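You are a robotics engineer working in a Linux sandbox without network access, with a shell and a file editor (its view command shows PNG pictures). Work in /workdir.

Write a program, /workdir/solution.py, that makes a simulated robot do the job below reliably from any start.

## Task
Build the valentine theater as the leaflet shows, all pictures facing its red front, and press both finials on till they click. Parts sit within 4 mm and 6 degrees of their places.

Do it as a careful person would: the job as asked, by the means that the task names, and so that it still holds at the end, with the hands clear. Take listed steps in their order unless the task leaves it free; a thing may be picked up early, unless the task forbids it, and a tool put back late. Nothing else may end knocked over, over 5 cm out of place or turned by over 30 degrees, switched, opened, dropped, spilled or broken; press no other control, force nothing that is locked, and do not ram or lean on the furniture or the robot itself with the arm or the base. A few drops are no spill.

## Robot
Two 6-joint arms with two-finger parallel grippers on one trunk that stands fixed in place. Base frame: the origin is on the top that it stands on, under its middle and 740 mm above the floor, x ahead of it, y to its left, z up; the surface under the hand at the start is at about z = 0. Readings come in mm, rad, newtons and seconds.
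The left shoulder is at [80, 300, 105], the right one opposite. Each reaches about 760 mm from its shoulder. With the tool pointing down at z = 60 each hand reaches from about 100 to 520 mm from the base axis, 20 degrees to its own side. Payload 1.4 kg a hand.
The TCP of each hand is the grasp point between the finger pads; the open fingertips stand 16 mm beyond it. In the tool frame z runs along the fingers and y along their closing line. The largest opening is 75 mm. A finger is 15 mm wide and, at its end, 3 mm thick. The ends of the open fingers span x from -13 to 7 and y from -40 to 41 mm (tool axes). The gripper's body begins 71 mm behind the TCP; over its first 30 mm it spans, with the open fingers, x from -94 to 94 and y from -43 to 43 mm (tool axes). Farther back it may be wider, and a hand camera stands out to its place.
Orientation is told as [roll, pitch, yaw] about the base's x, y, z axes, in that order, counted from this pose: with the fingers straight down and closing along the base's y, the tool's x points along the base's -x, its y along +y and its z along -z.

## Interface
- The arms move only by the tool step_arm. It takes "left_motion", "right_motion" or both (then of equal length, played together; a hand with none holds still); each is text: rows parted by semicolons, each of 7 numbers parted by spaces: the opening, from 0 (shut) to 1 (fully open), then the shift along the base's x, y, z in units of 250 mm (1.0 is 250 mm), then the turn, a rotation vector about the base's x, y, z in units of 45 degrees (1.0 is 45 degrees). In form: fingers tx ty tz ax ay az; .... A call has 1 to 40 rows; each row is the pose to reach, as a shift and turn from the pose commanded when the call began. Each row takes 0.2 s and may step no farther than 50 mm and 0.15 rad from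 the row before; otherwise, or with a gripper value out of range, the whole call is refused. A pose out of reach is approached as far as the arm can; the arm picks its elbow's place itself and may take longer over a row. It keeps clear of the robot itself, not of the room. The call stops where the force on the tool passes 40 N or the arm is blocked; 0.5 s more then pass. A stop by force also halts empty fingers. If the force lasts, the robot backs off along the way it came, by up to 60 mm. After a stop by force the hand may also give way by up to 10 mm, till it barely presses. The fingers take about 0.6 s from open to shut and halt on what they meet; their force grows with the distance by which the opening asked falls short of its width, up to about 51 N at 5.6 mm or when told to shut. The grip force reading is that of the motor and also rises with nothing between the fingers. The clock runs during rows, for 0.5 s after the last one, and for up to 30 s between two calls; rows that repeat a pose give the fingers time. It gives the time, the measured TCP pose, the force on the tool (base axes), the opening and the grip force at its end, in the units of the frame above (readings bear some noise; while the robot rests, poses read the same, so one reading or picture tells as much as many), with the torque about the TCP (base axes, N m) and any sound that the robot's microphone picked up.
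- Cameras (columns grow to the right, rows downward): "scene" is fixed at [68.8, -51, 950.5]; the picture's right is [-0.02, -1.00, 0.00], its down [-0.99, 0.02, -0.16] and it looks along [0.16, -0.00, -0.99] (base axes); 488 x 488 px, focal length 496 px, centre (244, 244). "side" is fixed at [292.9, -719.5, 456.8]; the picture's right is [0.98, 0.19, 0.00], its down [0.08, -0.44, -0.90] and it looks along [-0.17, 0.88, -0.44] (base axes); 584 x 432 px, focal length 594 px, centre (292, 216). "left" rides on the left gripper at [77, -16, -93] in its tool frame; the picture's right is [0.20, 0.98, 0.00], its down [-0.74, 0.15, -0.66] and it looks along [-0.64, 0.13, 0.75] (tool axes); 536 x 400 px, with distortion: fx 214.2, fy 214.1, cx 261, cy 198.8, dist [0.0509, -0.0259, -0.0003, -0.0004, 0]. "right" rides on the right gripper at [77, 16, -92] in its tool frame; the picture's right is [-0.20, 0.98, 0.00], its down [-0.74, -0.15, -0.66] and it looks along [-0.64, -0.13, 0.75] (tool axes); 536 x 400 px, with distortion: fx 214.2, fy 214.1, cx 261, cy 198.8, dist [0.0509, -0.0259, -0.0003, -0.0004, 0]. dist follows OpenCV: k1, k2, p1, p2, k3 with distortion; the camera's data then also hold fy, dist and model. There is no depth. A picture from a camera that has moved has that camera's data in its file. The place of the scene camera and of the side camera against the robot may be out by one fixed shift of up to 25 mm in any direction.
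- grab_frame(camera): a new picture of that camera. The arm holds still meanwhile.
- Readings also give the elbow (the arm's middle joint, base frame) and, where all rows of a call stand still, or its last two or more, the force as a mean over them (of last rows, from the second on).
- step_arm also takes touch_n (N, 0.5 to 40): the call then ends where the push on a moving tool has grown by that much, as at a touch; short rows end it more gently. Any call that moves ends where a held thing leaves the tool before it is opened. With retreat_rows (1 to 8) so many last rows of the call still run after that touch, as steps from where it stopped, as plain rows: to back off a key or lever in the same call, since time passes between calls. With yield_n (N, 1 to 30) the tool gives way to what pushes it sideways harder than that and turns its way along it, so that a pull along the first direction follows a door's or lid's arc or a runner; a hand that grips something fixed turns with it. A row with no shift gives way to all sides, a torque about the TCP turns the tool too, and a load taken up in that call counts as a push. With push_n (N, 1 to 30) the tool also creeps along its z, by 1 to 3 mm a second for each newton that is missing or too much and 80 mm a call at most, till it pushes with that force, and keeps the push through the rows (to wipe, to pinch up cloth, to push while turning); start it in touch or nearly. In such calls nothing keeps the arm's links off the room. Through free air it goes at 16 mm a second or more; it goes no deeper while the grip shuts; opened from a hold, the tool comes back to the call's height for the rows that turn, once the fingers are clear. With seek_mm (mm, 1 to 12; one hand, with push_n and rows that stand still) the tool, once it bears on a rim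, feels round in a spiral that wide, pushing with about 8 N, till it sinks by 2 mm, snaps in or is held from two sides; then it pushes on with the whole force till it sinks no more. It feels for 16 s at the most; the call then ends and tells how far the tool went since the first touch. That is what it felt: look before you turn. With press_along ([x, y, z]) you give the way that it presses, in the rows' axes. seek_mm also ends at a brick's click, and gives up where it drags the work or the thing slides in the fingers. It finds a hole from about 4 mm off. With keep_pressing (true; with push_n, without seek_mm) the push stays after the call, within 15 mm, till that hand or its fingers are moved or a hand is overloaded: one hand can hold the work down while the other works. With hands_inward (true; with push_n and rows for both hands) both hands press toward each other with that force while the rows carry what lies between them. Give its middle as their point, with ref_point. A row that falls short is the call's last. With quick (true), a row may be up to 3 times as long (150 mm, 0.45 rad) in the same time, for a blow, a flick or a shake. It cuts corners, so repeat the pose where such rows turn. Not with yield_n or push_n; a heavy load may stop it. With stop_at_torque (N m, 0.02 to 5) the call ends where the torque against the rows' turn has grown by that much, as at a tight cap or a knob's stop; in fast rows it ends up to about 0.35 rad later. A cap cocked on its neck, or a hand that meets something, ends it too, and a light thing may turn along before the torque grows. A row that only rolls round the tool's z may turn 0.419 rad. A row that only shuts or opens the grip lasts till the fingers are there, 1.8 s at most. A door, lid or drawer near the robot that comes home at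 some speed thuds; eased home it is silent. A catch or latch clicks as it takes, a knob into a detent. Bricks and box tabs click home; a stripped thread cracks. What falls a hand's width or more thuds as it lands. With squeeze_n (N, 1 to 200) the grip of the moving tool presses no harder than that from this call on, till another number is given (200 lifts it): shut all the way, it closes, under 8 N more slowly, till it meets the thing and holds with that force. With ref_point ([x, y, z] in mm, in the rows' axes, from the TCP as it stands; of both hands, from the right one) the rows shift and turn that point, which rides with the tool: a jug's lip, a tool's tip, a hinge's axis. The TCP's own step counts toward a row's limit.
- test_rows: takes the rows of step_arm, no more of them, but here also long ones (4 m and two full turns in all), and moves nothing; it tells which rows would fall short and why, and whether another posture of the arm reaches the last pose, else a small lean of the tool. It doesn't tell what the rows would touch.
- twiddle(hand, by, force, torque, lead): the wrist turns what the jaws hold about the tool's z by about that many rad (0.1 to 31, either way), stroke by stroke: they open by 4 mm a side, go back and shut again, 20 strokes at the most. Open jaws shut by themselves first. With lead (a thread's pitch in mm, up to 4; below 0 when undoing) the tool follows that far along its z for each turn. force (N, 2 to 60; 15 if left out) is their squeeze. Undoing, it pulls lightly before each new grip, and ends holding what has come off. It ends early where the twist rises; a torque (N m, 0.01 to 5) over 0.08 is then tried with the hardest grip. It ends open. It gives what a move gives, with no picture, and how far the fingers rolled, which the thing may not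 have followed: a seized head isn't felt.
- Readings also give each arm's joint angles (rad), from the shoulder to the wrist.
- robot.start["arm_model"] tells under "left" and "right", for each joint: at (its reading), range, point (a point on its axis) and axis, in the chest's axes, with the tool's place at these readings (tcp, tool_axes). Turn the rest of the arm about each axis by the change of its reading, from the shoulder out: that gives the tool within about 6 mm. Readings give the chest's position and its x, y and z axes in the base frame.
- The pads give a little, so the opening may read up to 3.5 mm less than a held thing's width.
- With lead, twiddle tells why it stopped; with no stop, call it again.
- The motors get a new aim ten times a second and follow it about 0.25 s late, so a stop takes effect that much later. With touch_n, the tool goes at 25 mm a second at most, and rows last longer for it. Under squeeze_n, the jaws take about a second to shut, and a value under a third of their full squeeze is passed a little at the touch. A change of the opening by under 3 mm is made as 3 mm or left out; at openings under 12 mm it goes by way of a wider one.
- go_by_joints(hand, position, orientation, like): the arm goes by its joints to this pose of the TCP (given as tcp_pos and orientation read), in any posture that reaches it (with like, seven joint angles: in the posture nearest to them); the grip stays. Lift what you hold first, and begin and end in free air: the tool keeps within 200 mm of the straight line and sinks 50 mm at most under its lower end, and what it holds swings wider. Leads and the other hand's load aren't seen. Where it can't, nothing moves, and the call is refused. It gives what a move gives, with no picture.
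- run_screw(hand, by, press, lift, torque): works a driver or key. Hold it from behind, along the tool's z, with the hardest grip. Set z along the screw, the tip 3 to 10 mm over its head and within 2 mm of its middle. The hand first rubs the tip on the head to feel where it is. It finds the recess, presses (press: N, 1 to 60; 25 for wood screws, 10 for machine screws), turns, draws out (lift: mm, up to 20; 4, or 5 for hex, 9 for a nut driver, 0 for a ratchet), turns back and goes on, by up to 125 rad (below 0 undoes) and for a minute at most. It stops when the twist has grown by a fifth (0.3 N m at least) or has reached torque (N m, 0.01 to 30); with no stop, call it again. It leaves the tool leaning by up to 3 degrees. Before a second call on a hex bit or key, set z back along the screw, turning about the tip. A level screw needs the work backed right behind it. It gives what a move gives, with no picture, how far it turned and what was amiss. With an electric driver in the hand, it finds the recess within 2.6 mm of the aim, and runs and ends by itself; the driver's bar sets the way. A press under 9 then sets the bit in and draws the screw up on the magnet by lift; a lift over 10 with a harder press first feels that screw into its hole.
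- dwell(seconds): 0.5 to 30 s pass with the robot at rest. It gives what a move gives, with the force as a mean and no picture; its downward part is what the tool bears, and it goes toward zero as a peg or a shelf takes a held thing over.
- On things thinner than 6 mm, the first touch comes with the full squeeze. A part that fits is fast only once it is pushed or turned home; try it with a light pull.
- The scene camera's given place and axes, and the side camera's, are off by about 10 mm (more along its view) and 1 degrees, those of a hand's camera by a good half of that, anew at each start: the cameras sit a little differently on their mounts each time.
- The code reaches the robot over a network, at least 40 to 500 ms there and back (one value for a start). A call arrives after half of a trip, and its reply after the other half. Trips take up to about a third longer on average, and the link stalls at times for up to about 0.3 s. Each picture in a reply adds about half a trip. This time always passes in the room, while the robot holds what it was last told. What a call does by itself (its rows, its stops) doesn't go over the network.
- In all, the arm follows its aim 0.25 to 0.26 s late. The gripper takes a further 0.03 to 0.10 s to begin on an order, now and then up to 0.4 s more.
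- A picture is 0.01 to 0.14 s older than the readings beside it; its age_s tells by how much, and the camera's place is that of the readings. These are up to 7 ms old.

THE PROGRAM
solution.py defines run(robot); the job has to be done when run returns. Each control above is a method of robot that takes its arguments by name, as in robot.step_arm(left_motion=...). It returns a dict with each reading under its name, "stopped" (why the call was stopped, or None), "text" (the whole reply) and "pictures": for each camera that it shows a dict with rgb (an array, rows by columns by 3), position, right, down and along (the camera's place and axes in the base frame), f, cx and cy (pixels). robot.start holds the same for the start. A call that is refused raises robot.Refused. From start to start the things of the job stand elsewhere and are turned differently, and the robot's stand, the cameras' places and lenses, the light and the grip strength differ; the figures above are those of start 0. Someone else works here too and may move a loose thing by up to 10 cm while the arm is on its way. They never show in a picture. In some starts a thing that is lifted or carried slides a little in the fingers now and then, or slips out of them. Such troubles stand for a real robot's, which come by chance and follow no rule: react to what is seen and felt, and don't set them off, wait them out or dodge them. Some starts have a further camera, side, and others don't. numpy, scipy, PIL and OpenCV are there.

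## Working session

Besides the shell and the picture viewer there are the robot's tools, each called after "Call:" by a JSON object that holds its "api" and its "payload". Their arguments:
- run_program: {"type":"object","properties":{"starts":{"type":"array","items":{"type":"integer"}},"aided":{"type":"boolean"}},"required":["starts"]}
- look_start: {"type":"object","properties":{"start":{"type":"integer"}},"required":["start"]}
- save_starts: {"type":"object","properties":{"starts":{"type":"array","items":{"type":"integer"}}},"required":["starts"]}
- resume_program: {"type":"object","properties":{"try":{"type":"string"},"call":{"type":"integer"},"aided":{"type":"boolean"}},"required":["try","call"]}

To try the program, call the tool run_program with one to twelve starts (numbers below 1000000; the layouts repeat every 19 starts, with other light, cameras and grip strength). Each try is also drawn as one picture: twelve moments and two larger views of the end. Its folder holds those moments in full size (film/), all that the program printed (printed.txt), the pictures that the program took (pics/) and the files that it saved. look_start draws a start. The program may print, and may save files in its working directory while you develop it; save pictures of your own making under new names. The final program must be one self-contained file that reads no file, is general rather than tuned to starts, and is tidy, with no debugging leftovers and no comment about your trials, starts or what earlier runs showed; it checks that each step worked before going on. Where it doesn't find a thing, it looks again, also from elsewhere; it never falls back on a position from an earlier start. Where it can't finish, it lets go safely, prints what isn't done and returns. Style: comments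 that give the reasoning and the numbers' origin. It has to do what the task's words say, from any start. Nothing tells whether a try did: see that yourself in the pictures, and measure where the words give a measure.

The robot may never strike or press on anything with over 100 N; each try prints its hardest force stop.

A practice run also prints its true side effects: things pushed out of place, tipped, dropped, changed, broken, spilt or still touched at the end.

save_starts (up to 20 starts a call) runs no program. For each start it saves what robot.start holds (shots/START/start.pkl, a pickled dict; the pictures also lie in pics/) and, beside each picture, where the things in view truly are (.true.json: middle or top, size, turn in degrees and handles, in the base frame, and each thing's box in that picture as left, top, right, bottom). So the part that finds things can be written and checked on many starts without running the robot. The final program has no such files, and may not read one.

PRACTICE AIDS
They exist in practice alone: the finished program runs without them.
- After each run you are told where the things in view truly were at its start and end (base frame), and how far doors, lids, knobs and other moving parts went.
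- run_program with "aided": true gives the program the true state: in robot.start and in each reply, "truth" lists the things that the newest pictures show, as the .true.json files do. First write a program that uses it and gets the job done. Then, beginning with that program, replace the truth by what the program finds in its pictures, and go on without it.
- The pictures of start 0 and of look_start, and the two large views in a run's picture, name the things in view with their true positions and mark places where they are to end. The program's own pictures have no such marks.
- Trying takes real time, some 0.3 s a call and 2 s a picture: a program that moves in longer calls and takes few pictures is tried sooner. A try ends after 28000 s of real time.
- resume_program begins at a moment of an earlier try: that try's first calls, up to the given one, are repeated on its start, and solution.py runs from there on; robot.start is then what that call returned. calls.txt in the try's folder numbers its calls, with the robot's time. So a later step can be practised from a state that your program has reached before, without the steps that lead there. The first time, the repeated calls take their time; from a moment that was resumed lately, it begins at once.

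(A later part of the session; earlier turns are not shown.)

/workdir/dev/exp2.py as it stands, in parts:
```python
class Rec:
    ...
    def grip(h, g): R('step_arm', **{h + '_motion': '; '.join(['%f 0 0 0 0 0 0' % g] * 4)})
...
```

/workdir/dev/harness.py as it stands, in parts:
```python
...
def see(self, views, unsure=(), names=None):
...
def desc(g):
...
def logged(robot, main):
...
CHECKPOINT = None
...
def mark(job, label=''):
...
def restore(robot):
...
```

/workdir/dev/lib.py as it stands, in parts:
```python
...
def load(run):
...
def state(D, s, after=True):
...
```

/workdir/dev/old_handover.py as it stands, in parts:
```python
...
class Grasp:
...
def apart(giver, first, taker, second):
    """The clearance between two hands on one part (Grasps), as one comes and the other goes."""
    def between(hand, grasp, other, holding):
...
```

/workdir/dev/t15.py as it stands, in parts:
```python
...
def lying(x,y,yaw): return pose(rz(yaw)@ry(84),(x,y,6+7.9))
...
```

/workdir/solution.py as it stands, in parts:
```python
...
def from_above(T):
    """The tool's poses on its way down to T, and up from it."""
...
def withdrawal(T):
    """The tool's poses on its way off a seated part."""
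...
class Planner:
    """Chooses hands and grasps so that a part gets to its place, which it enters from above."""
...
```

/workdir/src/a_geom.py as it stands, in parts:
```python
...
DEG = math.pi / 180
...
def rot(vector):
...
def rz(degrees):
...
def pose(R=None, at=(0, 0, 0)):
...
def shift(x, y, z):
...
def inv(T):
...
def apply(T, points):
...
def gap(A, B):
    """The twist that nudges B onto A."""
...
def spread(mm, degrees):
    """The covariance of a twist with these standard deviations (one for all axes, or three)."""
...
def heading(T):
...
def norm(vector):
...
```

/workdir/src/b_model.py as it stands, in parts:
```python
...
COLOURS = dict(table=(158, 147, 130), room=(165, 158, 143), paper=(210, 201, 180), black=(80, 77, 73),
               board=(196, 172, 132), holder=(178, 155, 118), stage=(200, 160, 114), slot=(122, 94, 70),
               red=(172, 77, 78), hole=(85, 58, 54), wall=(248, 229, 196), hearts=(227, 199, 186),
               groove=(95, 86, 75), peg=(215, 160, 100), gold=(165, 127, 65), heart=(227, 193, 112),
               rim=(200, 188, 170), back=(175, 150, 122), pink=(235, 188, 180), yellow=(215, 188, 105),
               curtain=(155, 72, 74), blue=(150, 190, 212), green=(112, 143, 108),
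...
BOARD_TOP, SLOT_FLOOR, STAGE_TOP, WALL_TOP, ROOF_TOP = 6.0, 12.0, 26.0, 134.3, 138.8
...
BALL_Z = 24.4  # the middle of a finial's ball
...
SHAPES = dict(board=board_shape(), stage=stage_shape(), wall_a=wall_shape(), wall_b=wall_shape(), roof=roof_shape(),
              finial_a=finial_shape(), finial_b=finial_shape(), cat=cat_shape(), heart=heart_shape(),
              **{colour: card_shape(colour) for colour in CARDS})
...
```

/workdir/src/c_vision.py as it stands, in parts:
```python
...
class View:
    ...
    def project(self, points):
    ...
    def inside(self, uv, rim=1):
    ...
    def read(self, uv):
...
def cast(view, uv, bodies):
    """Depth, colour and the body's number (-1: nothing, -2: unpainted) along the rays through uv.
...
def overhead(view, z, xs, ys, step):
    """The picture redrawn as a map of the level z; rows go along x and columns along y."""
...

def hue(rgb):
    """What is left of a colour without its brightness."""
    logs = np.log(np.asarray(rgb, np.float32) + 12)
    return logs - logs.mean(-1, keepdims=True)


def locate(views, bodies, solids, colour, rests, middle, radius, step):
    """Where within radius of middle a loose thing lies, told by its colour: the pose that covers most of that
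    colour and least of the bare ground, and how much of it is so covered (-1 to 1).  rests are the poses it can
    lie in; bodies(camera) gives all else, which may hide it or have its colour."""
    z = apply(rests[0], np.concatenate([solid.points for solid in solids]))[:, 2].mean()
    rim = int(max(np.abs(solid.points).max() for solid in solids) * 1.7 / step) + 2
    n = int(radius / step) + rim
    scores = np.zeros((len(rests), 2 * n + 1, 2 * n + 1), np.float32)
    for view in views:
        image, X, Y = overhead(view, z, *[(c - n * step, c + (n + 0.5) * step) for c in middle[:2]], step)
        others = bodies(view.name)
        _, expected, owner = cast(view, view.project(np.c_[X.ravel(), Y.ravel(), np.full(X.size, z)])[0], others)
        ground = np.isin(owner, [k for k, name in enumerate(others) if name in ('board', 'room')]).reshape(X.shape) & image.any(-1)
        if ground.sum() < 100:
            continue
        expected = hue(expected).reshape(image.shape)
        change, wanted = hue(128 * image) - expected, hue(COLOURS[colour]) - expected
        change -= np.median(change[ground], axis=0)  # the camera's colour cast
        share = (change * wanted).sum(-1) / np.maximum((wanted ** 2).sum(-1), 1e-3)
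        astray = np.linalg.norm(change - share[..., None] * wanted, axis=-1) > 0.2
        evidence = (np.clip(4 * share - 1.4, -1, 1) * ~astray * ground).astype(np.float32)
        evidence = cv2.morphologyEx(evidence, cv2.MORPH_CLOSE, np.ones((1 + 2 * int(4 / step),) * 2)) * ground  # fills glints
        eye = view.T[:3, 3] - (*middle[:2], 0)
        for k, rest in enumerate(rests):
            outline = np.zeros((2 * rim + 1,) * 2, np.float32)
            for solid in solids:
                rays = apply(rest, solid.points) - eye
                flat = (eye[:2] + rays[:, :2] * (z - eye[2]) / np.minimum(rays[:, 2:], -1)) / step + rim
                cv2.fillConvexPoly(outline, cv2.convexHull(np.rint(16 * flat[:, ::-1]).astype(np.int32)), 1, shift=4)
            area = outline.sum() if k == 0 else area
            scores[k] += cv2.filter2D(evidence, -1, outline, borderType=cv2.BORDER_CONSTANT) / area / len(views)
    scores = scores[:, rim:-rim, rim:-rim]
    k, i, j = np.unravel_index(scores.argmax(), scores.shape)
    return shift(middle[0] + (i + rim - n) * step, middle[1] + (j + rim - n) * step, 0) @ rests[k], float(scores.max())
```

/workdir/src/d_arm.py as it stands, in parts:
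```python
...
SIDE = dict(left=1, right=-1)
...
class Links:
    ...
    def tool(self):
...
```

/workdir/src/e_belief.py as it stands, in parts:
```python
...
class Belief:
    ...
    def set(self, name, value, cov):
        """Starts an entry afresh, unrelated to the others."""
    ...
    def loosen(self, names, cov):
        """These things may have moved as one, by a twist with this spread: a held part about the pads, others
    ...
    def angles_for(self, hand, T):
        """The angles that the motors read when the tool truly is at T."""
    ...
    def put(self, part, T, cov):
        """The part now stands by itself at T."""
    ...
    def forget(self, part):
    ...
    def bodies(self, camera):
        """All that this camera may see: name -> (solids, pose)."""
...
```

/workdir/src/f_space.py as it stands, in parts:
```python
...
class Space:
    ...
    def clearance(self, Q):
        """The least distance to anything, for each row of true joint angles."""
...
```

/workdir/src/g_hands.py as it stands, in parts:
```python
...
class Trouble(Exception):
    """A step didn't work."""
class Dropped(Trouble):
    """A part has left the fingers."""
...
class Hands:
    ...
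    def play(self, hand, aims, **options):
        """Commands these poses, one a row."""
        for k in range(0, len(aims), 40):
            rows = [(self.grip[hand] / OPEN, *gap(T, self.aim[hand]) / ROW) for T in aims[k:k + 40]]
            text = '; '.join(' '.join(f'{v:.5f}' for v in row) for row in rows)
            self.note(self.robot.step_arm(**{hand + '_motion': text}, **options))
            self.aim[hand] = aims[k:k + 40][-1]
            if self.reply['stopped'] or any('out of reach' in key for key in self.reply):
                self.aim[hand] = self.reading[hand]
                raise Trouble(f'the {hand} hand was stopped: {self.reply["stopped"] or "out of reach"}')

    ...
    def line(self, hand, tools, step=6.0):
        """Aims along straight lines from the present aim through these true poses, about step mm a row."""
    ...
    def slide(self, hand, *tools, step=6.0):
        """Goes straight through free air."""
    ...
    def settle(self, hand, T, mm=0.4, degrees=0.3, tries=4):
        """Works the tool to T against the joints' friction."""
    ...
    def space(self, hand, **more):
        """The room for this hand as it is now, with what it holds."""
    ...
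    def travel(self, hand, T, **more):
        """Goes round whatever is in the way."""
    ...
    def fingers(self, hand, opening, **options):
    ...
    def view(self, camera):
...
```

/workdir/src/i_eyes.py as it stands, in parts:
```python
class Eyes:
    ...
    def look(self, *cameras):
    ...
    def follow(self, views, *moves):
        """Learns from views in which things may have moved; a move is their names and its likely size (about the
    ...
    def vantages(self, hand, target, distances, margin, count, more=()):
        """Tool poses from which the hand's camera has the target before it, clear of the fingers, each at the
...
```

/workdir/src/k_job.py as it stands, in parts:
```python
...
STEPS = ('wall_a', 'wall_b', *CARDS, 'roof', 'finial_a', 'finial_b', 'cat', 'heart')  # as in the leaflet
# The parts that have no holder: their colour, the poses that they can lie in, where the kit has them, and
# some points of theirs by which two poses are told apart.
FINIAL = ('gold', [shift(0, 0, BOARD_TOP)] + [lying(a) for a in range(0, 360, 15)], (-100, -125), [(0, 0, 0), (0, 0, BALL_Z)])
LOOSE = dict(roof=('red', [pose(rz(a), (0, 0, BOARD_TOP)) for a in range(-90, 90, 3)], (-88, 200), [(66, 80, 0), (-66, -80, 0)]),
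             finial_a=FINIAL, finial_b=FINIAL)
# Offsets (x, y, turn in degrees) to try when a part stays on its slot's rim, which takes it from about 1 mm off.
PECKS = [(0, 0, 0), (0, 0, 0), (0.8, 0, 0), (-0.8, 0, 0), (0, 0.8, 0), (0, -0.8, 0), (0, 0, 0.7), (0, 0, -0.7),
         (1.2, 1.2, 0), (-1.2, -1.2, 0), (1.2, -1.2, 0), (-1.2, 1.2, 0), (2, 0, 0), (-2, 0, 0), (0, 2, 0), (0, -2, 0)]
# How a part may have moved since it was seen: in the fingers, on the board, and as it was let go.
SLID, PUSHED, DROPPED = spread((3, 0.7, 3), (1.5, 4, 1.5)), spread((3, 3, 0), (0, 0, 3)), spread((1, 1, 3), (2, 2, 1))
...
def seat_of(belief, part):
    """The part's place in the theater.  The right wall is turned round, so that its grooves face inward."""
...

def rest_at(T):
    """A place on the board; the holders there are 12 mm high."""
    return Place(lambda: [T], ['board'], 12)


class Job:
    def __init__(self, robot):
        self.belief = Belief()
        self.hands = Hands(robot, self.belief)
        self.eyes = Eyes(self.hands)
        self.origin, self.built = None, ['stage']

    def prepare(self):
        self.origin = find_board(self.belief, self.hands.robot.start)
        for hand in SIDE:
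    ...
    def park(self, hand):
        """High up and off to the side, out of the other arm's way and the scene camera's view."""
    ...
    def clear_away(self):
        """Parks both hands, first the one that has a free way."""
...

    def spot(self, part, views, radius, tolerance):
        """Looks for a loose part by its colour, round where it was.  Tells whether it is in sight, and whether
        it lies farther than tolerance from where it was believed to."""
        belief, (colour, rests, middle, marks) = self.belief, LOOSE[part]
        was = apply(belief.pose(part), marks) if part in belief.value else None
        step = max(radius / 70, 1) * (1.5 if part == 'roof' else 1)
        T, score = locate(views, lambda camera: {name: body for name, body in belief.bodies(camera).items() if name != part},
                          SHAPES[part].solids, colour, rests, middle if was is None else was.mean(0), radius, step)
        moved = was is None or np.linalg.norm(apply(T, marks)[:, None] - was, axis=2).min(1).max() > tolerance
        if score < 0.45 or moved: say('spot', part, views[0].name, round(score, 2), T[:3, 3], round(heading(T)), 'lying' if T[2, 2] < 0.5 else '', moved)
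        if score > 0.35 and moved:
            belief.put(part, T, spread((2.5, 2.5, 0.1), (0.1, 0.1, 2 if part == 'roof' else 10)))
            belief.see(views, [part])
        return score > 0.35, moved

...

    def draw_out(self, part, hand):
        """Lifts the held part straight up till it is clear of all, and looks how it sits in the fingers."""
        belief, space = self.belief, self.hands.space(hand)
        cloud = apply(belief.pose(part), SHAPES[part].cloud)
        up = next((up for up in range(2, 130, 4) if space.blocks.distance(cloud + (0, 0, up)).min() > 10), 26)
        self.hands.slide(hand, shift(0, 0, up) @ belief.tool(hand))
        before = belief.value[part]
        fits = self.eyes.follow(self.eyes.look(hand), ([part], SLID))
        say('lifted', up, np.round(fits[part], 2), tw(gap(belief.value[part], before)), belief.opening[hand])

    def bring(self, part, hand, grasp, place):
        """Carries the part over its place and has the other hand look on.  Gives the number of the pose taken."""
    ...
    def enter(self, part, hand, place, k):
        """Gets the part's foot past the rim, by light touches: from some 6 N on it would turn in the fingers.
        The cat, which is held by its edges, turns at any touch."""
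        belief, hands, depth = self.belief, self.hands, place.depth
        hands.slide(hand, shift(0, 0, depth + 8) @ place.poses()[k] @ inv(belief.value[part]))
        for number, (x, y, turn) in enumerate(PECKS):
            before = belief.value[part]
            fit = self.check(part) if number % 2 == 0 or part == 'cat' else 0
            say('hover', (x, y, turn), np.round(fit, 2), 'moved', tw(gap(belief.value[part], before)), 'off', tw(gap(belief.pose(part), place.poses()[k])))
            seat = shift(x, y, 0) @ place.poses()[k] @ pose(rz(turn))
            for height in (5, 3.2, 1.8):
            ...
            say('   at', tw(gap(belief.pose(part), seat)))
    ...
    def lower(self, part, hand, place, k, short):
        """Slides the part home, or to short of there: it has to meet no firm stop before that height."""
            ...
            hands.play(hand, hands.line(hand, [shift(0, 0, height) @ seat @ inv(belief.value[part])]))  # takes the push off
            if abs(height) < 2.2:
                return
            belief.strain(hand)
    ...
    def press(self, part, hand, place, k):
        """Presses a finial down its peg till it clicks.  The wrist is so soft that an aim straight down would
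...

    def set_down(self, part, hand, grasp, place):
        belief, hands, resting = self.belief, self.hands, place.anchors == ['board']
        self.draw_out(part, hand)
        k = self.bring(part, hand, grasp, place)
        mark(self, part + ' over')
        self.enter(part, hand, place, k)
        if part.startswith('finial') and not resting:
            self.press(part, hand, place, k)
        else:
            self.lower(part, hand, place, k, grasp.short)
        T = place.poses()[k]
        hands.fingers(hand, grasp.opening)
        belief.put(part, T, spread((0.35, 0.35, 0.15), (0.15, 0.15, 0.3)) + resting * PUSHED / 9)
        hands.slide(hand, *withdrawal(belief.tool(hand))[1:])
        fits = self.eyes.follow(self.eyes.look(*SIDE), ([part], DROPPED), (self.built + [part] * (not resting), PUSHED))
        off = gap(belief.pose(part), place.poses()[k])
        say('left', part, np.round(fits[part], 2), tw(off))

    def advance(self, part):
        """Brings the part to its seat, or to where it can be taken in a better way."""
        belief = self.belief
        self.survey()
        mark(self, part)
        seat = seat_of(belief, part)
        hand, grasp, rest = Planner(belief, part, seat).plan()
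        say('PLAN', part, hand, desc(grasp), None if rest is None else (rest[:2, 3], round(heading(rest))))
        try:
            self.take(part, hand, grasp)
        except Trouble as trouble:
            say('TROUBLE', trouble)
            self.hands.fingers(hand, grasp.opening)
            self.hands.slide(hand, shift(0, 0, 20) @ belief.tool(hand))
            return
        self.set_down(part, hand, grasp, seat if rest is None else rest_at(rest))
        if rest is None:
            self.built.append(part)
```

View /workdir/tmp/a.png

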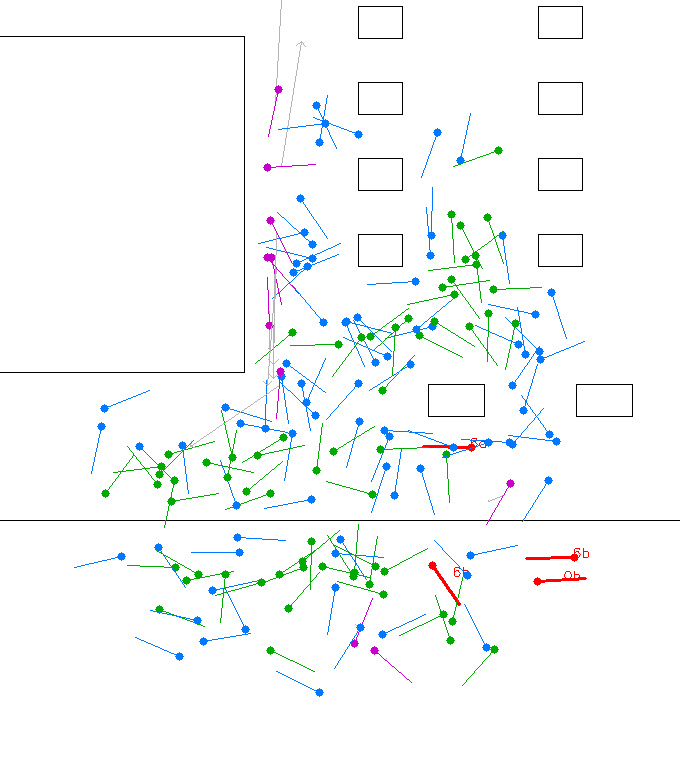

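```bash
cd /workdir && python3 - <<'EOF'
p='src/c_vision.py'; s=open(p).read()
s=s[:s.index("\n\n\n\ndef hue")]+'''

def hue(rgb):
    """What is left of a colour without its brightness."""
    logs = np.log(np.asarray(rgb, np.float32) + 12)
    return logs - logs.mean(-1, keepdims=True)


def bare(view, points, bodies):
    """Whether the bare board or table should show in line with each of these points, and the colour there."""
    uv, depth = view.project(points)
    _, colour, owner = cast(view, uv, bodies)
    return np.isin(owner, [k for k, name in enumerate(bodies) if name in ('board', 'room')]) & view.inside(uv) & (depth > 0), colour


def cover(view, bodies, solids, colour, rests, middle, radius, step):
    """How much of a loose thing's outline shows its colour instead of the ground's (-1 to 1), for each of the
    poses that it can rest in, shifted over a square grid round middle.  bodies is all else, which may hide it
    or have its colour."""
    z = apply(rests[0], np.concatenate([solid.points for solid in solids]))[:, 2].mean()
    rim = int(max(np.abs(solid.points).max() for solid in solids) * 1.7 / step) + 2
    n = int(radius / step) + rim
    image, X, Y = overhead(view, z, *[(c - n * step, c + (n + 0.5) * step) for c in middle[:2]], step)
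    ground, expected = bare(view, np.c_[X.ravel(), Y.ravel(), np.full(X.size, z)], bodies)
    ground, expected = ground.reshape(X.shape), hue(expected).reshape(image.shape)
    change, wanted = hue(128 * image) - expected, hue(COLOURS[colour]) - expected
    change -= np.median(change[ground], axis=0) if ground.any() else 0  # the camera's colour cast
    share = (change * wanted).sum(-1) / np.maximum((wanted ** 2).sum(-1), 1e-3)
    astray = np.linalg.norm(change - share[..., None] * wanted, axis=-1) > 0.2
    evidence = (np.clip(4 * share - 1.4, -1, 1) * ~astray * ground).astype(np.float32)
    evidence = cv2.morphologyEx(evidence, cv2.MORPH_CLOSE, np.ones((1 + 2 * int(4 / step),) * 2)) * ground  # fills glints
    eye, outlines = view.T[:3, 3] - (*middle[:2], 0), np.zeros((len(rests), 2 * rim + 1, 2 * rim + 1), np.float32)
    for rest, outline in zip(rests, outlines):
        for solid in solids:
            rays = apply(rest, solid.points) - eye
            flat = (eye[:2] + rays[:, :2] * (z - eye[2]) / np.minimum(rays[:, 2:], -1)) / step + rim
            cv2.fillConvexPoly(outline, cv2.convexHull(np.rint(16 * flat[:, ::-1]).astype(np.int32)), 1, shift=4)
    return np.array([cv2.filter2D(evidence, -1, outline)[rim:-rim, rim:-rim] for outline in outlines]) / max(1, outlines[0].sum())


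'''
open(p,'w').write(s)

p='src/k_job.py'; s=open(p).read()
a=s.index("    def spot(self"); b=s.index("    def draw_out(self")
s=s[:a]+'''    def spot(self, part, view, radius):
        """Looks for a loose part by its colour, round where it was last seen.  Tells whether it is as believed,
        as far as this view shows; if not, it is moved in the belief, or forgotten."""
        belief, (colour, rests, marks) = self.belief, LOOSE[part]
        others = {name: body for name, body in belief.bodies(view.name).items() if name != part}
        was, middle, step = belief.value.get(part), self.last_seen[part], np.clip(radius / 70, 1, 2.2) * (1.5 if part == 'roof' else 1)
        rests = [grounded(part, shift(*middle, 0) @ rest) for rest in rests] + [was] * (was is not None)
        rests = [shift(*-middle, 0) @ rest for rest in rests]
        scores = cover(view, others, SHAPES[part].solids, colour, rests, middle, radius, step)
        (k, i, j), n = np.unravel_index(scores.argmax(), scores.shape), len(scores[0]) // 2
        T = grounded(part, shift(*middle + step * np.array([i - n, j - n]), 0) @ rests[k])
        if was is not None:
            stays, shown = scores[-1, n - 1:n + 2, n - 1:n + 2].max(), bare(view, apply(was, SHAPES[part].cloud), others)[0].mean()
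            near = np.linalg.norm(apply(T, marks)[:, None] - apply(was, marks), axis=2).min(1).max() < 5 + 2 * step
            if stays < 0.45 or not near: say('spot?', part, view.name, 'stays %.2f shown %.2f best %.2f' % (stays, shown, scores.max()), near)
            if (near or scores.max() < max(0.35, stays + 0.1)) and (stays > 0.3 * shown or shown < 0.5):
                return True
        belief.forget(part)
        say('spot', part, view.name, round(float(scores.max()), 2), T[:3, 3], round(heading(T)), 'lying' if T[2, 2] < 0.5 else '')
        if scores.max() > 0.35:
            edge = abs(off_board(apply(T, marks).mean(0))) < norm(np.subtract(*marks)) / 2  # it may lean on the board's edge
            belief.put(part, T, spread((2.5, 2.5, 0.1 + edge), (0.1 + 2 * edge, 0.1 + 2 * edge, 2 if part == 'roof' else 10)))
            belief.see([view], [part])
            self.last_seen[part] = apply(belief.pose(part), marks).mean(0)[:2]
        return False

    def survey(self):
        """With both arms out of the way, looks from above at what may have been moved."""
        self.clear_away()
        views = self.eyes.look('scene')
        self.eyes.follow(views, (self.built, PUSHED))
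        for part in LOOSE:
            for radius in (150, 320) if part not in self.built else ():
                self.spot(part, views[0], radius)
                if part in self.belief.value:
                    break

    def search(self, part):
        """Looks with the hands' cameras for a part that the scene camera doesn't show."""
        for hand in (*SIDE, *SIDE):
            for T in self.eyes.vantages(hand, np.r_[self.last_seen[part], 20], (260, 320), 50, 2):
                with contextlib.suppress(Trouble):
                    self.hands.travel(hand, T, margin=40)
                    views = self.eyes.look(hand)
                    self.belief.see(views)
                    self.spot(part, views[0], 150)
                if part in self.belief.value:
                    return
            self.park(hand)
        raise Trouble(f'the {part} is nowhere in sight')

    def sight(self, part, hand):
        """Makes sure, with the hand that is about to touch it, where the part is."""
        views, before = self.eyes.look(hand), self.belief.pose(part)
        fits = self.eyes.follow(views, ([part], PUSHED))
        say('approach', part, np.round(fits[part], 2), tw(gap(self.belief.pose(part), before)))
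        if part in LOOSE and not self.spot(part, views[0], 25):
            raise Trouble(f'the {part} is not where it was seen')

    def sweep(self, part, hand, tools):
        self.hands.grip[hand] = Planner.FORK
        self.hands.travel(hand, tools[0])
        self.sight(part, hand)
        self.hands.settle(hand, tools[1], 1.0, 1.0)
        self.hands.slide(hand, *tools[2:], step=3)
        self.belief.forget(part)
        self.last_seen[part] = tools[-1][:2, 3]

    def take(self, part, hand, grasp):
        belief, hands = self.belief, self.hands
        hands.grip[hand] = grasp.opening
        hands.travel(hand, from_above(belief.pose(part) @ grasp.T)[0])
        for k in (1, 2):
            self.sight(part, hand)
            way = from_above(belief.pose(part) @ grasp.T)
            hands.settle(hand, way[k - 1], 1.5, 1.0)
            hands.settle(hand, way[k], 1.0, 0.7)
        T = inv(belief.tool(hand)) @ belief.pose(part)
        width = hands.fingers(hand, 0, squeeze_n=grasp.squeeze)
        say('width', width, hands.reply[hand + '_grasp_force'], hands.reply[hand + '_ft_force'], tw(gap(T, inv(grasp.T))))
        if not max(1.0, grasp.width - 4 - 20 * grasp.rough) < width < grasp.width + 3 + 8 * grasp.rough:
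            hands.fingers(hand, grasp.opening)
            raise Trouble(f'the fingers closed to {width:.0f} mm on the {part}')
        # The pads center the part between them, and turn a plate flat against them.
        x, _, z = apply(T, grasp.spot)
        ball = part.startswith('finial')
        R = T[:3, :3] if ball else rot(np.cross(T[:3, :3] @ grasp.T[:3, 1], (0, 1, 0))) @ T[:3, :3]
        belief.holder[part] = hand
        belief.set(part, pose(R, (x, 0, z)) @ inv(shift(*grasp.spot)), spread(0, 0))
        belief.loosen([part], spread((0.7, 0.3, 0.7), (0.6, 0.8, 0.6)) + ball * spread(0, 1) + grasp.rough * spread((2, 0.5, 0.5), (2, 2, 12)))

'''+s[b:]
s=s.replace('''# The parts that have no holder: their colour, the poses that they can lie in, where the kit has them, and
# some points of theirs by which two poses are told apart.
FINIAL = ('gold', [shift(0, 0, BOARD_TOP)] + [lying(a) for a in range(0, 360, 15)], (-100, -125), [(0, 0, 0), (0, 0, BALL_Z)])
LOOSE = dict(roof=('red', [pose(rz(a), (0, 0, BOARD_TOP)) for a in range(-90, 90, 3)], (-88, 200), [(66, 80, 0), (-66, -80, 0)]),
             finial_a=FINIAL, finial_b=FINIAL)
''','''# The parts that have no holder: their colour, the poses that they can lie in, and two points of theirs by
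# which poses are told apart.
FINIAL = ('gold', [shift(0, 0, BOARD_TOP)] + [lying(a) for a in range(0, 360, 15)], [(0, 0, 0), (0, 0, 34)])
LOOSE = dict(roof=('red', [pose(rz(a), (0, 0, BOARD_TOP)) for a in range(-90, 90, 3)], [(66, 80, 0), (-66, -80, 0)]),
             finial_a=FINIAL, finial_b=FINIAL)
''')
s=s.replace('''def rest_at(T):''','''def grounded(part, T):
    """The pose T, raised or lowered onto the board or the table; over the board's edge, in between."""
    marks = apply(T, LOOSE[part][2])
    share = np.clip(off_board(marks.mean(0)) / (0.4 * norm(np.subtract(*marks))), 0, 1)
    foot = 0 if T[2, 2] > 0.5 else lying(0)[2, 3] - BOARD_TOP
    return pose(T[:3, :3], (*T[:2, 3], BOARD_TOP * (1 - share) + foot))


def rest_at(T):''')
s=s.replace('''        self.origin, self.built = None, ['stage']
''','''        self.origin, self.built = None, ['stage']
        # Where to begin looking for the loose parts: the free patches left and right of the stage's front.
        self.last_seen = {part: np.array([-90.0, 200 if part == 'roof' else -125]) for part in LOOSE}
''')
a=s.index("    def set_down(self")
s=s[:a]+'''    def set_down(self, part, hand, grasp, place):
        belief, hands, resting = self.belief, self.hands, place.anchors == ['board']
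        self.draw_out(part, hand)
        k = self.bring(part, hand, grasp, place)
        mark(self, part + ' over')
        self.enter(part, hand, place, k)
        if part.startswith('finial') and not resting:
            self.press(part, hand, place, k)
        else:
            self.lower(part, hand, place, k, grasp.short * (not resting))
        T = place.poses()[k]
        belief.put(part, T, spread((0.35, 0.35, 0.15), (0.15, 0.15, 0.3)) + resting * PUSHED / 9)
        hands.fingers(hand, grasp.opening)
        hands.slide(hand, *(from_above(belief.tool(hand))[:1] if resting else withdrawal(belief.tool(hand))[1:]))
        fits = self.eyes.follow(self.eyes.look(*SIDE), ([part], DROPPED), (self.built + [part] * (not resting), PUSHED))
        off = gap(belief.pose(part), place.poses()[k])
        say('left', part, np.round(fits[part], 2), tw(off))
        if resting:
            self.last_seen[part] = apply(T, SHAPES[part].cloud).mean(0)[:2]
        elif off[2] > 3 and fits[part][0] > 0.4 and not part.startswith('finial'):
            raise Trouble(f'the {part} stands {off[2]:.0f} mm too high')
        else:
            self.built.append(part)

    def advance(self, part):
        """Brings the part to its seat, or to where it can be taken in a better way."""
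        belief = self.belief
        self.survey()
        mark(self, part)
        if part not in belief.value:
            self.search(part)
        seat, source = seat_of(belief, part), rest_at(belief.pose(part))
        planner = Planner(belief, part, seat)
        plan = planner.plan()
        if plan is None and part.startswith('finial'):
            say('PLAN sweep')
            return self.sweep(part, *planner.sweep())
        if plan is None:
            raise Trouble(f'no hand can bring the {part} to its place')
        hand, grasp, rest = plan
        say('PLAN', part, hand, desc(grasp), grasp.short, grasp.rough, None if rest is None else (rest[:2, 3], round(heading(rest))))
        self.take(part, hand, grasp)
        # If it won't go to its place as it is held, it is put back, to be taken anew.
        for place in [seat if rest is None else rest_at(rest)] * 3 + [source] * 2:
            try:
                return self.set_down(part, hand, grasp, place)
            except Trouble as trouble:
                if part not in belief.holder:
                    raise
                say('TROUBLE', trouble)
        self.let_go(part, hand, grasp.opening)
        raise Trouble(f'the {part} could not be put back')

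    def let_go(self, part, hand, opening):
        """Lowers the held part till it touches something, and leaves it there."""
        belief, hands = self.belief, self.hands
        height = apply(belief.pose(part), SHAPES[part].cloud)[:, 2].min()
        with contextlib.suppress(Trouble):
            hands.play(hand, hands.line(hand, [shift(0, 0, -height) @ belief.tool(hand)]), touch_n=8)
        belief.put(part, belief.pose(part), PUSHED + DROPPED)
        hands.fingers(hand, opening)

    def back_off(self):
        """Takes a hand that is close to things up from them."""
        for hand in SIDE:
            if self.hands.space(hand).clearance(self.belief.angles_for(hand, self.belief.tool(hand)))[0] < 8:
                with contextlib.suppress(Trouble):
                    self.hands.slide(hand, shift(0, 0, 22) @ self.belief.tool(hand))

    def build(self, part):
        """Tells whether the part got to its seat."""
        for _ in range(12):
            if part in self.built:
                break
            try:
                self.advance(part)
            except Dropped:
                raise
            except Trouble as trouble:
                say('TROUBLE', trouble)
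                self.back_off()
        return part in self.built
'''
s=s.replace('''            if abs(height) < 2.2:
                return''','''            if abs(height) < 2.2 or (attempt > 0 and 0 < height < 5):  # a part that jams so far in drops home once let go
                return''')
s=s.replace('''        for number, (x, y, turn) in enumerate(PECKS):''','''        for number, (x, y, turn) in enumerate(PECKS * belief.rng.choice((-1, 1), 3)):''')
s=s.replace('''PECKS = [(0, 0, 0), (0, 0, 0), (0.8, 0, 0), (-0.8, 0, 0), (0, 0.8, 0), (0, -0.8, 0), (0, 0, 0.7), (0, 0, -0.7),
         (1.2, 1.2, 0), (-1.2, -1.2, 0), (1.2, -1.2, 0), (-1.2, 1.2, 0), (2, 0, 0), (-2, 0, 0), (0, 2, 0), (0, -2, 0)]''','''PECKS = np.array([(0, 0, 0), (0, 0, 0), (0.8, 0.6, 0), (-0.8, -0.6, 0), (0.8, -0.6, 0), (-0.8, 0.6, 0), (0, 0, 0.7), (0, 0, -0.7),
                  (1.8, 0, 0), (-1.8, 0, 0), (0, 1.6, 0), (0, -1.6, 0), (1.5, 1.3, 0), (-1.5, -1.3, 0), (1.5, -1.3, 0), (-1.5, 1.3, 0)])''')
s=s.replace("say('hover', (x, y, turn),","say('hover', np.array((x, y, turn)),")
open(p,'w').write(s)

p='src/g_hands.py'; s=open(p).read()
s=s.replace('''            if self.reply['stopped'] or any(''','''            for part in [part for part in self.belief.holder if self.belief.holder[part] == hand and self.belief.opening[hand] < 0.8]:
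                self.aim[hand] = self.reading[hand]
                self.belief.forget(part)
                raise Dropped(f'the {part} slipped out of the fingers')
            if self.reply['stopped'] or any(''')
open(p,'w').write(s)
EOF
cat > dev/full.py <<'EOF'
def main(robot):
    if CHECKPOINT: J = restore(robot)
    else: J = Job(robot); J.prepare()
    try:
        for part in STEPS:
            if not J.build(part) and not part.startswith('finial'): raise Trouble('gave up ' + part)
            say('cpu', round(time.process_time()))
    except Trouble as t:
        say('END', t); mark(J, 'trouble')
        J.eyes.look('left', 'right'); J.clear_away(); J.eyes.look('scene'); return
    J.clear_away(); say('DONE', set(STEPS) - set(J.built))
def run(robot):
    logged(robot, main)
EOF
grep -h "width" runs/012_*/said.txt | awk '{print $3}' | sort -n | head -12 | tr '\n' ' '
cat > dev/t29.py <<'EOF'
exec(open('/workdir/dev/lib.py').read())
exec(open('/workdir/dev/harness.py').read().split('_see =')[0])
def say(*a): print('   ',*a)
def tw(t): return np.r_[t[:3], t[3:] / DEG]
for run,ns in (('012_start2',(22,538,541,544,548,550,554)),('012_start16',(459,463,465,471,474)),('012_start9',(424,426,432,435,470)),('012_start0',())):
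    D=load(run)
    ns=ns or [s['n'] for s in D['states'] if s['unsure'] and s['unsure'][0] in LOOSE and len(s['cams'])==1 and s['unsure'][0] not in s['before']['holder']]
    for n in sorted(set(ns)):
        ss=[s for s in D['states'] if s['n']==n]
        if not ss: continue
        s=ss[0]; b,vs=state(D,s); J=Job.__new__(Job); J.belief=b
        J.last_seen={p:apply(b.pose(p),LOOSE[p][2]).mean(0)[:2] if p in b.value else np.array([-90.0, 200 if p == 'roof' else -125]) for p in LOOSE}
        for part in (['finial_a'] if n>30 and run!='012_start0' else LOOSE if 'scene' in vs[0].name else s['unsure'][:1]):
            t=time.time(); print(run,n,part,vs[0].name,J.spot(part,vs[0],150 if 'scene' in vs[0].name else 25),'%.1fs'%(time.time()-t))
EOF
python3 dev/t29.py 2>&1 | cut -c1-150
```

```text
 2.0 2.0 2.0 2.0 2.0 2.0 2.0 2.2 2.2 2.2 2.2     spot roof scene camera 0.8 [-170.36  241.79    5.25] 75 
012_start2 22 roof scene camera False 0.3s
    spot finial_a scene camera 0.68 [ -75. -125.    6.] 0 
012_start2 22 finial_a scene camera False 0.3s
    spot finial_b scene camera 0.56 [-128.57 -125.      6.  ] 0 
012_start2 22 finial_b scene camera False 0.3s
012_start2 538 finial_a scene camera True 0.1s
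    spot? finial_a left camera stays 0.38 shown 0.49 best 0.39 True
012_start2 541 finial_a left camera True 0.1s
    spot? finial_a left camera stays 0.21 shown 0.40 best 0.21 True
012_start2 544 finial_a left camera True 0.1s
012_start2 548 finial_a scene camera True 0.1s
    spot? finial_a left camera stays -0.38 shown 0.46 best 0.00 False
012_start2 550 finial_a left camera True 0.2s
    spot? finial_a scene camera stays -0.98 shown 1.00 best 1.00 False
    spot finial_a scene camera 1.0 [   9.84 -126.24   13.94] 135 lying
012_start2 554 finial_a scene camera False 0.2s
    spot? finial_a left camera stays -0.78 shown 0.74 best 0.00 False
    spot finial_a left camera 0.0 [ -82.7  -131.29   13.94] 165 lying
012_start16 459 finial_a left camera False 0.2s
    spot? finial_a scene camera stays -0.98 shown 1.00 best 0.90 False
    spot finial_a scene camera 0.9 [ -60.13 -172.86   13.94] -75 lying
012_start16 463 finial_a scene camera False 0.3s
012_start16 465 finial_a right camera True 0.1s
012_start16 471 finial_a right camera True 0.1s
    spot? finial_a right camera stays 0.15 shown 0.37 best 0.16 True
012_start16 474 finial_a right camera True 0.1s
012_start9 424 finial_a scene camera True 0.1s
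012_start9 426 finial_a right camera True 0.1s
012_start9 432 finial_a right camera True 0.1s
012_start9 435 finial_a right camera True 0.1s
012_start9 470 finial_a right camera True 0.2s
    spot roof scene camera 0.9 [-86.79 200.     6.  ] 0 
012_start0 21 roof scene camera False 0.3s
    spot finial_a scene camera 0.94 [-158.35 -127.14   13.94] 0 lying
012_start0 21 finial_a scene camera False 0.2s
    spot finial_b scene camera 0.83 [ -55.62 -127.94   13.94] -105 lying
012_start0 21 finial_b scene camera False 0.2s
012_start0 399 roof right camera True 0.5s
012_start0 402 roof right camera True 0.6s
012_start0 437 finial_a right camera True 0.1s
012_start0 441 finial_a right camera True 0.1s
012_start0 483 finial_b right camera True 0.1s
    spot? finial_b right camera stays 0.45 shown 1.00 best 0.45 True
012_start0 485 finial_b right camera True 0.1s
```

```bash
cd /workdir && python3 - <<'EOF'
p='src/k_job.py'; s=open(p).read()
s=s.replace("and (stays > 0.3 * shown or shown < 0.5):","and stays > 0.4 * shown - 0.1:")
s=s.replace('''        if part in LOOSE and not self.spot(part, views[0], 25):
            raise Trouble''','''        # The hand's shadow can hide the colour, so a part that was found again at the same place is trusted.
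        where = self.last_seen.get(part)
        if part in LOOSE and norm(where - self.missed_at) > 5 and not self.spot(part, views[0], 25):
            self.missed_at = where
            raise Trouble''')
s=s.replace('''for part in LOOSE}
''','''for part in LOOSE}
        self.missed_at = np.full(2, np.inf)
''',1)
open(p,'w').write(s)
EOF
python3 dev/build.py dev/harness.py dev/full.py && python3 -m pyflakes solution.py 2>/dev/null | head
```

```text
(no output)
```

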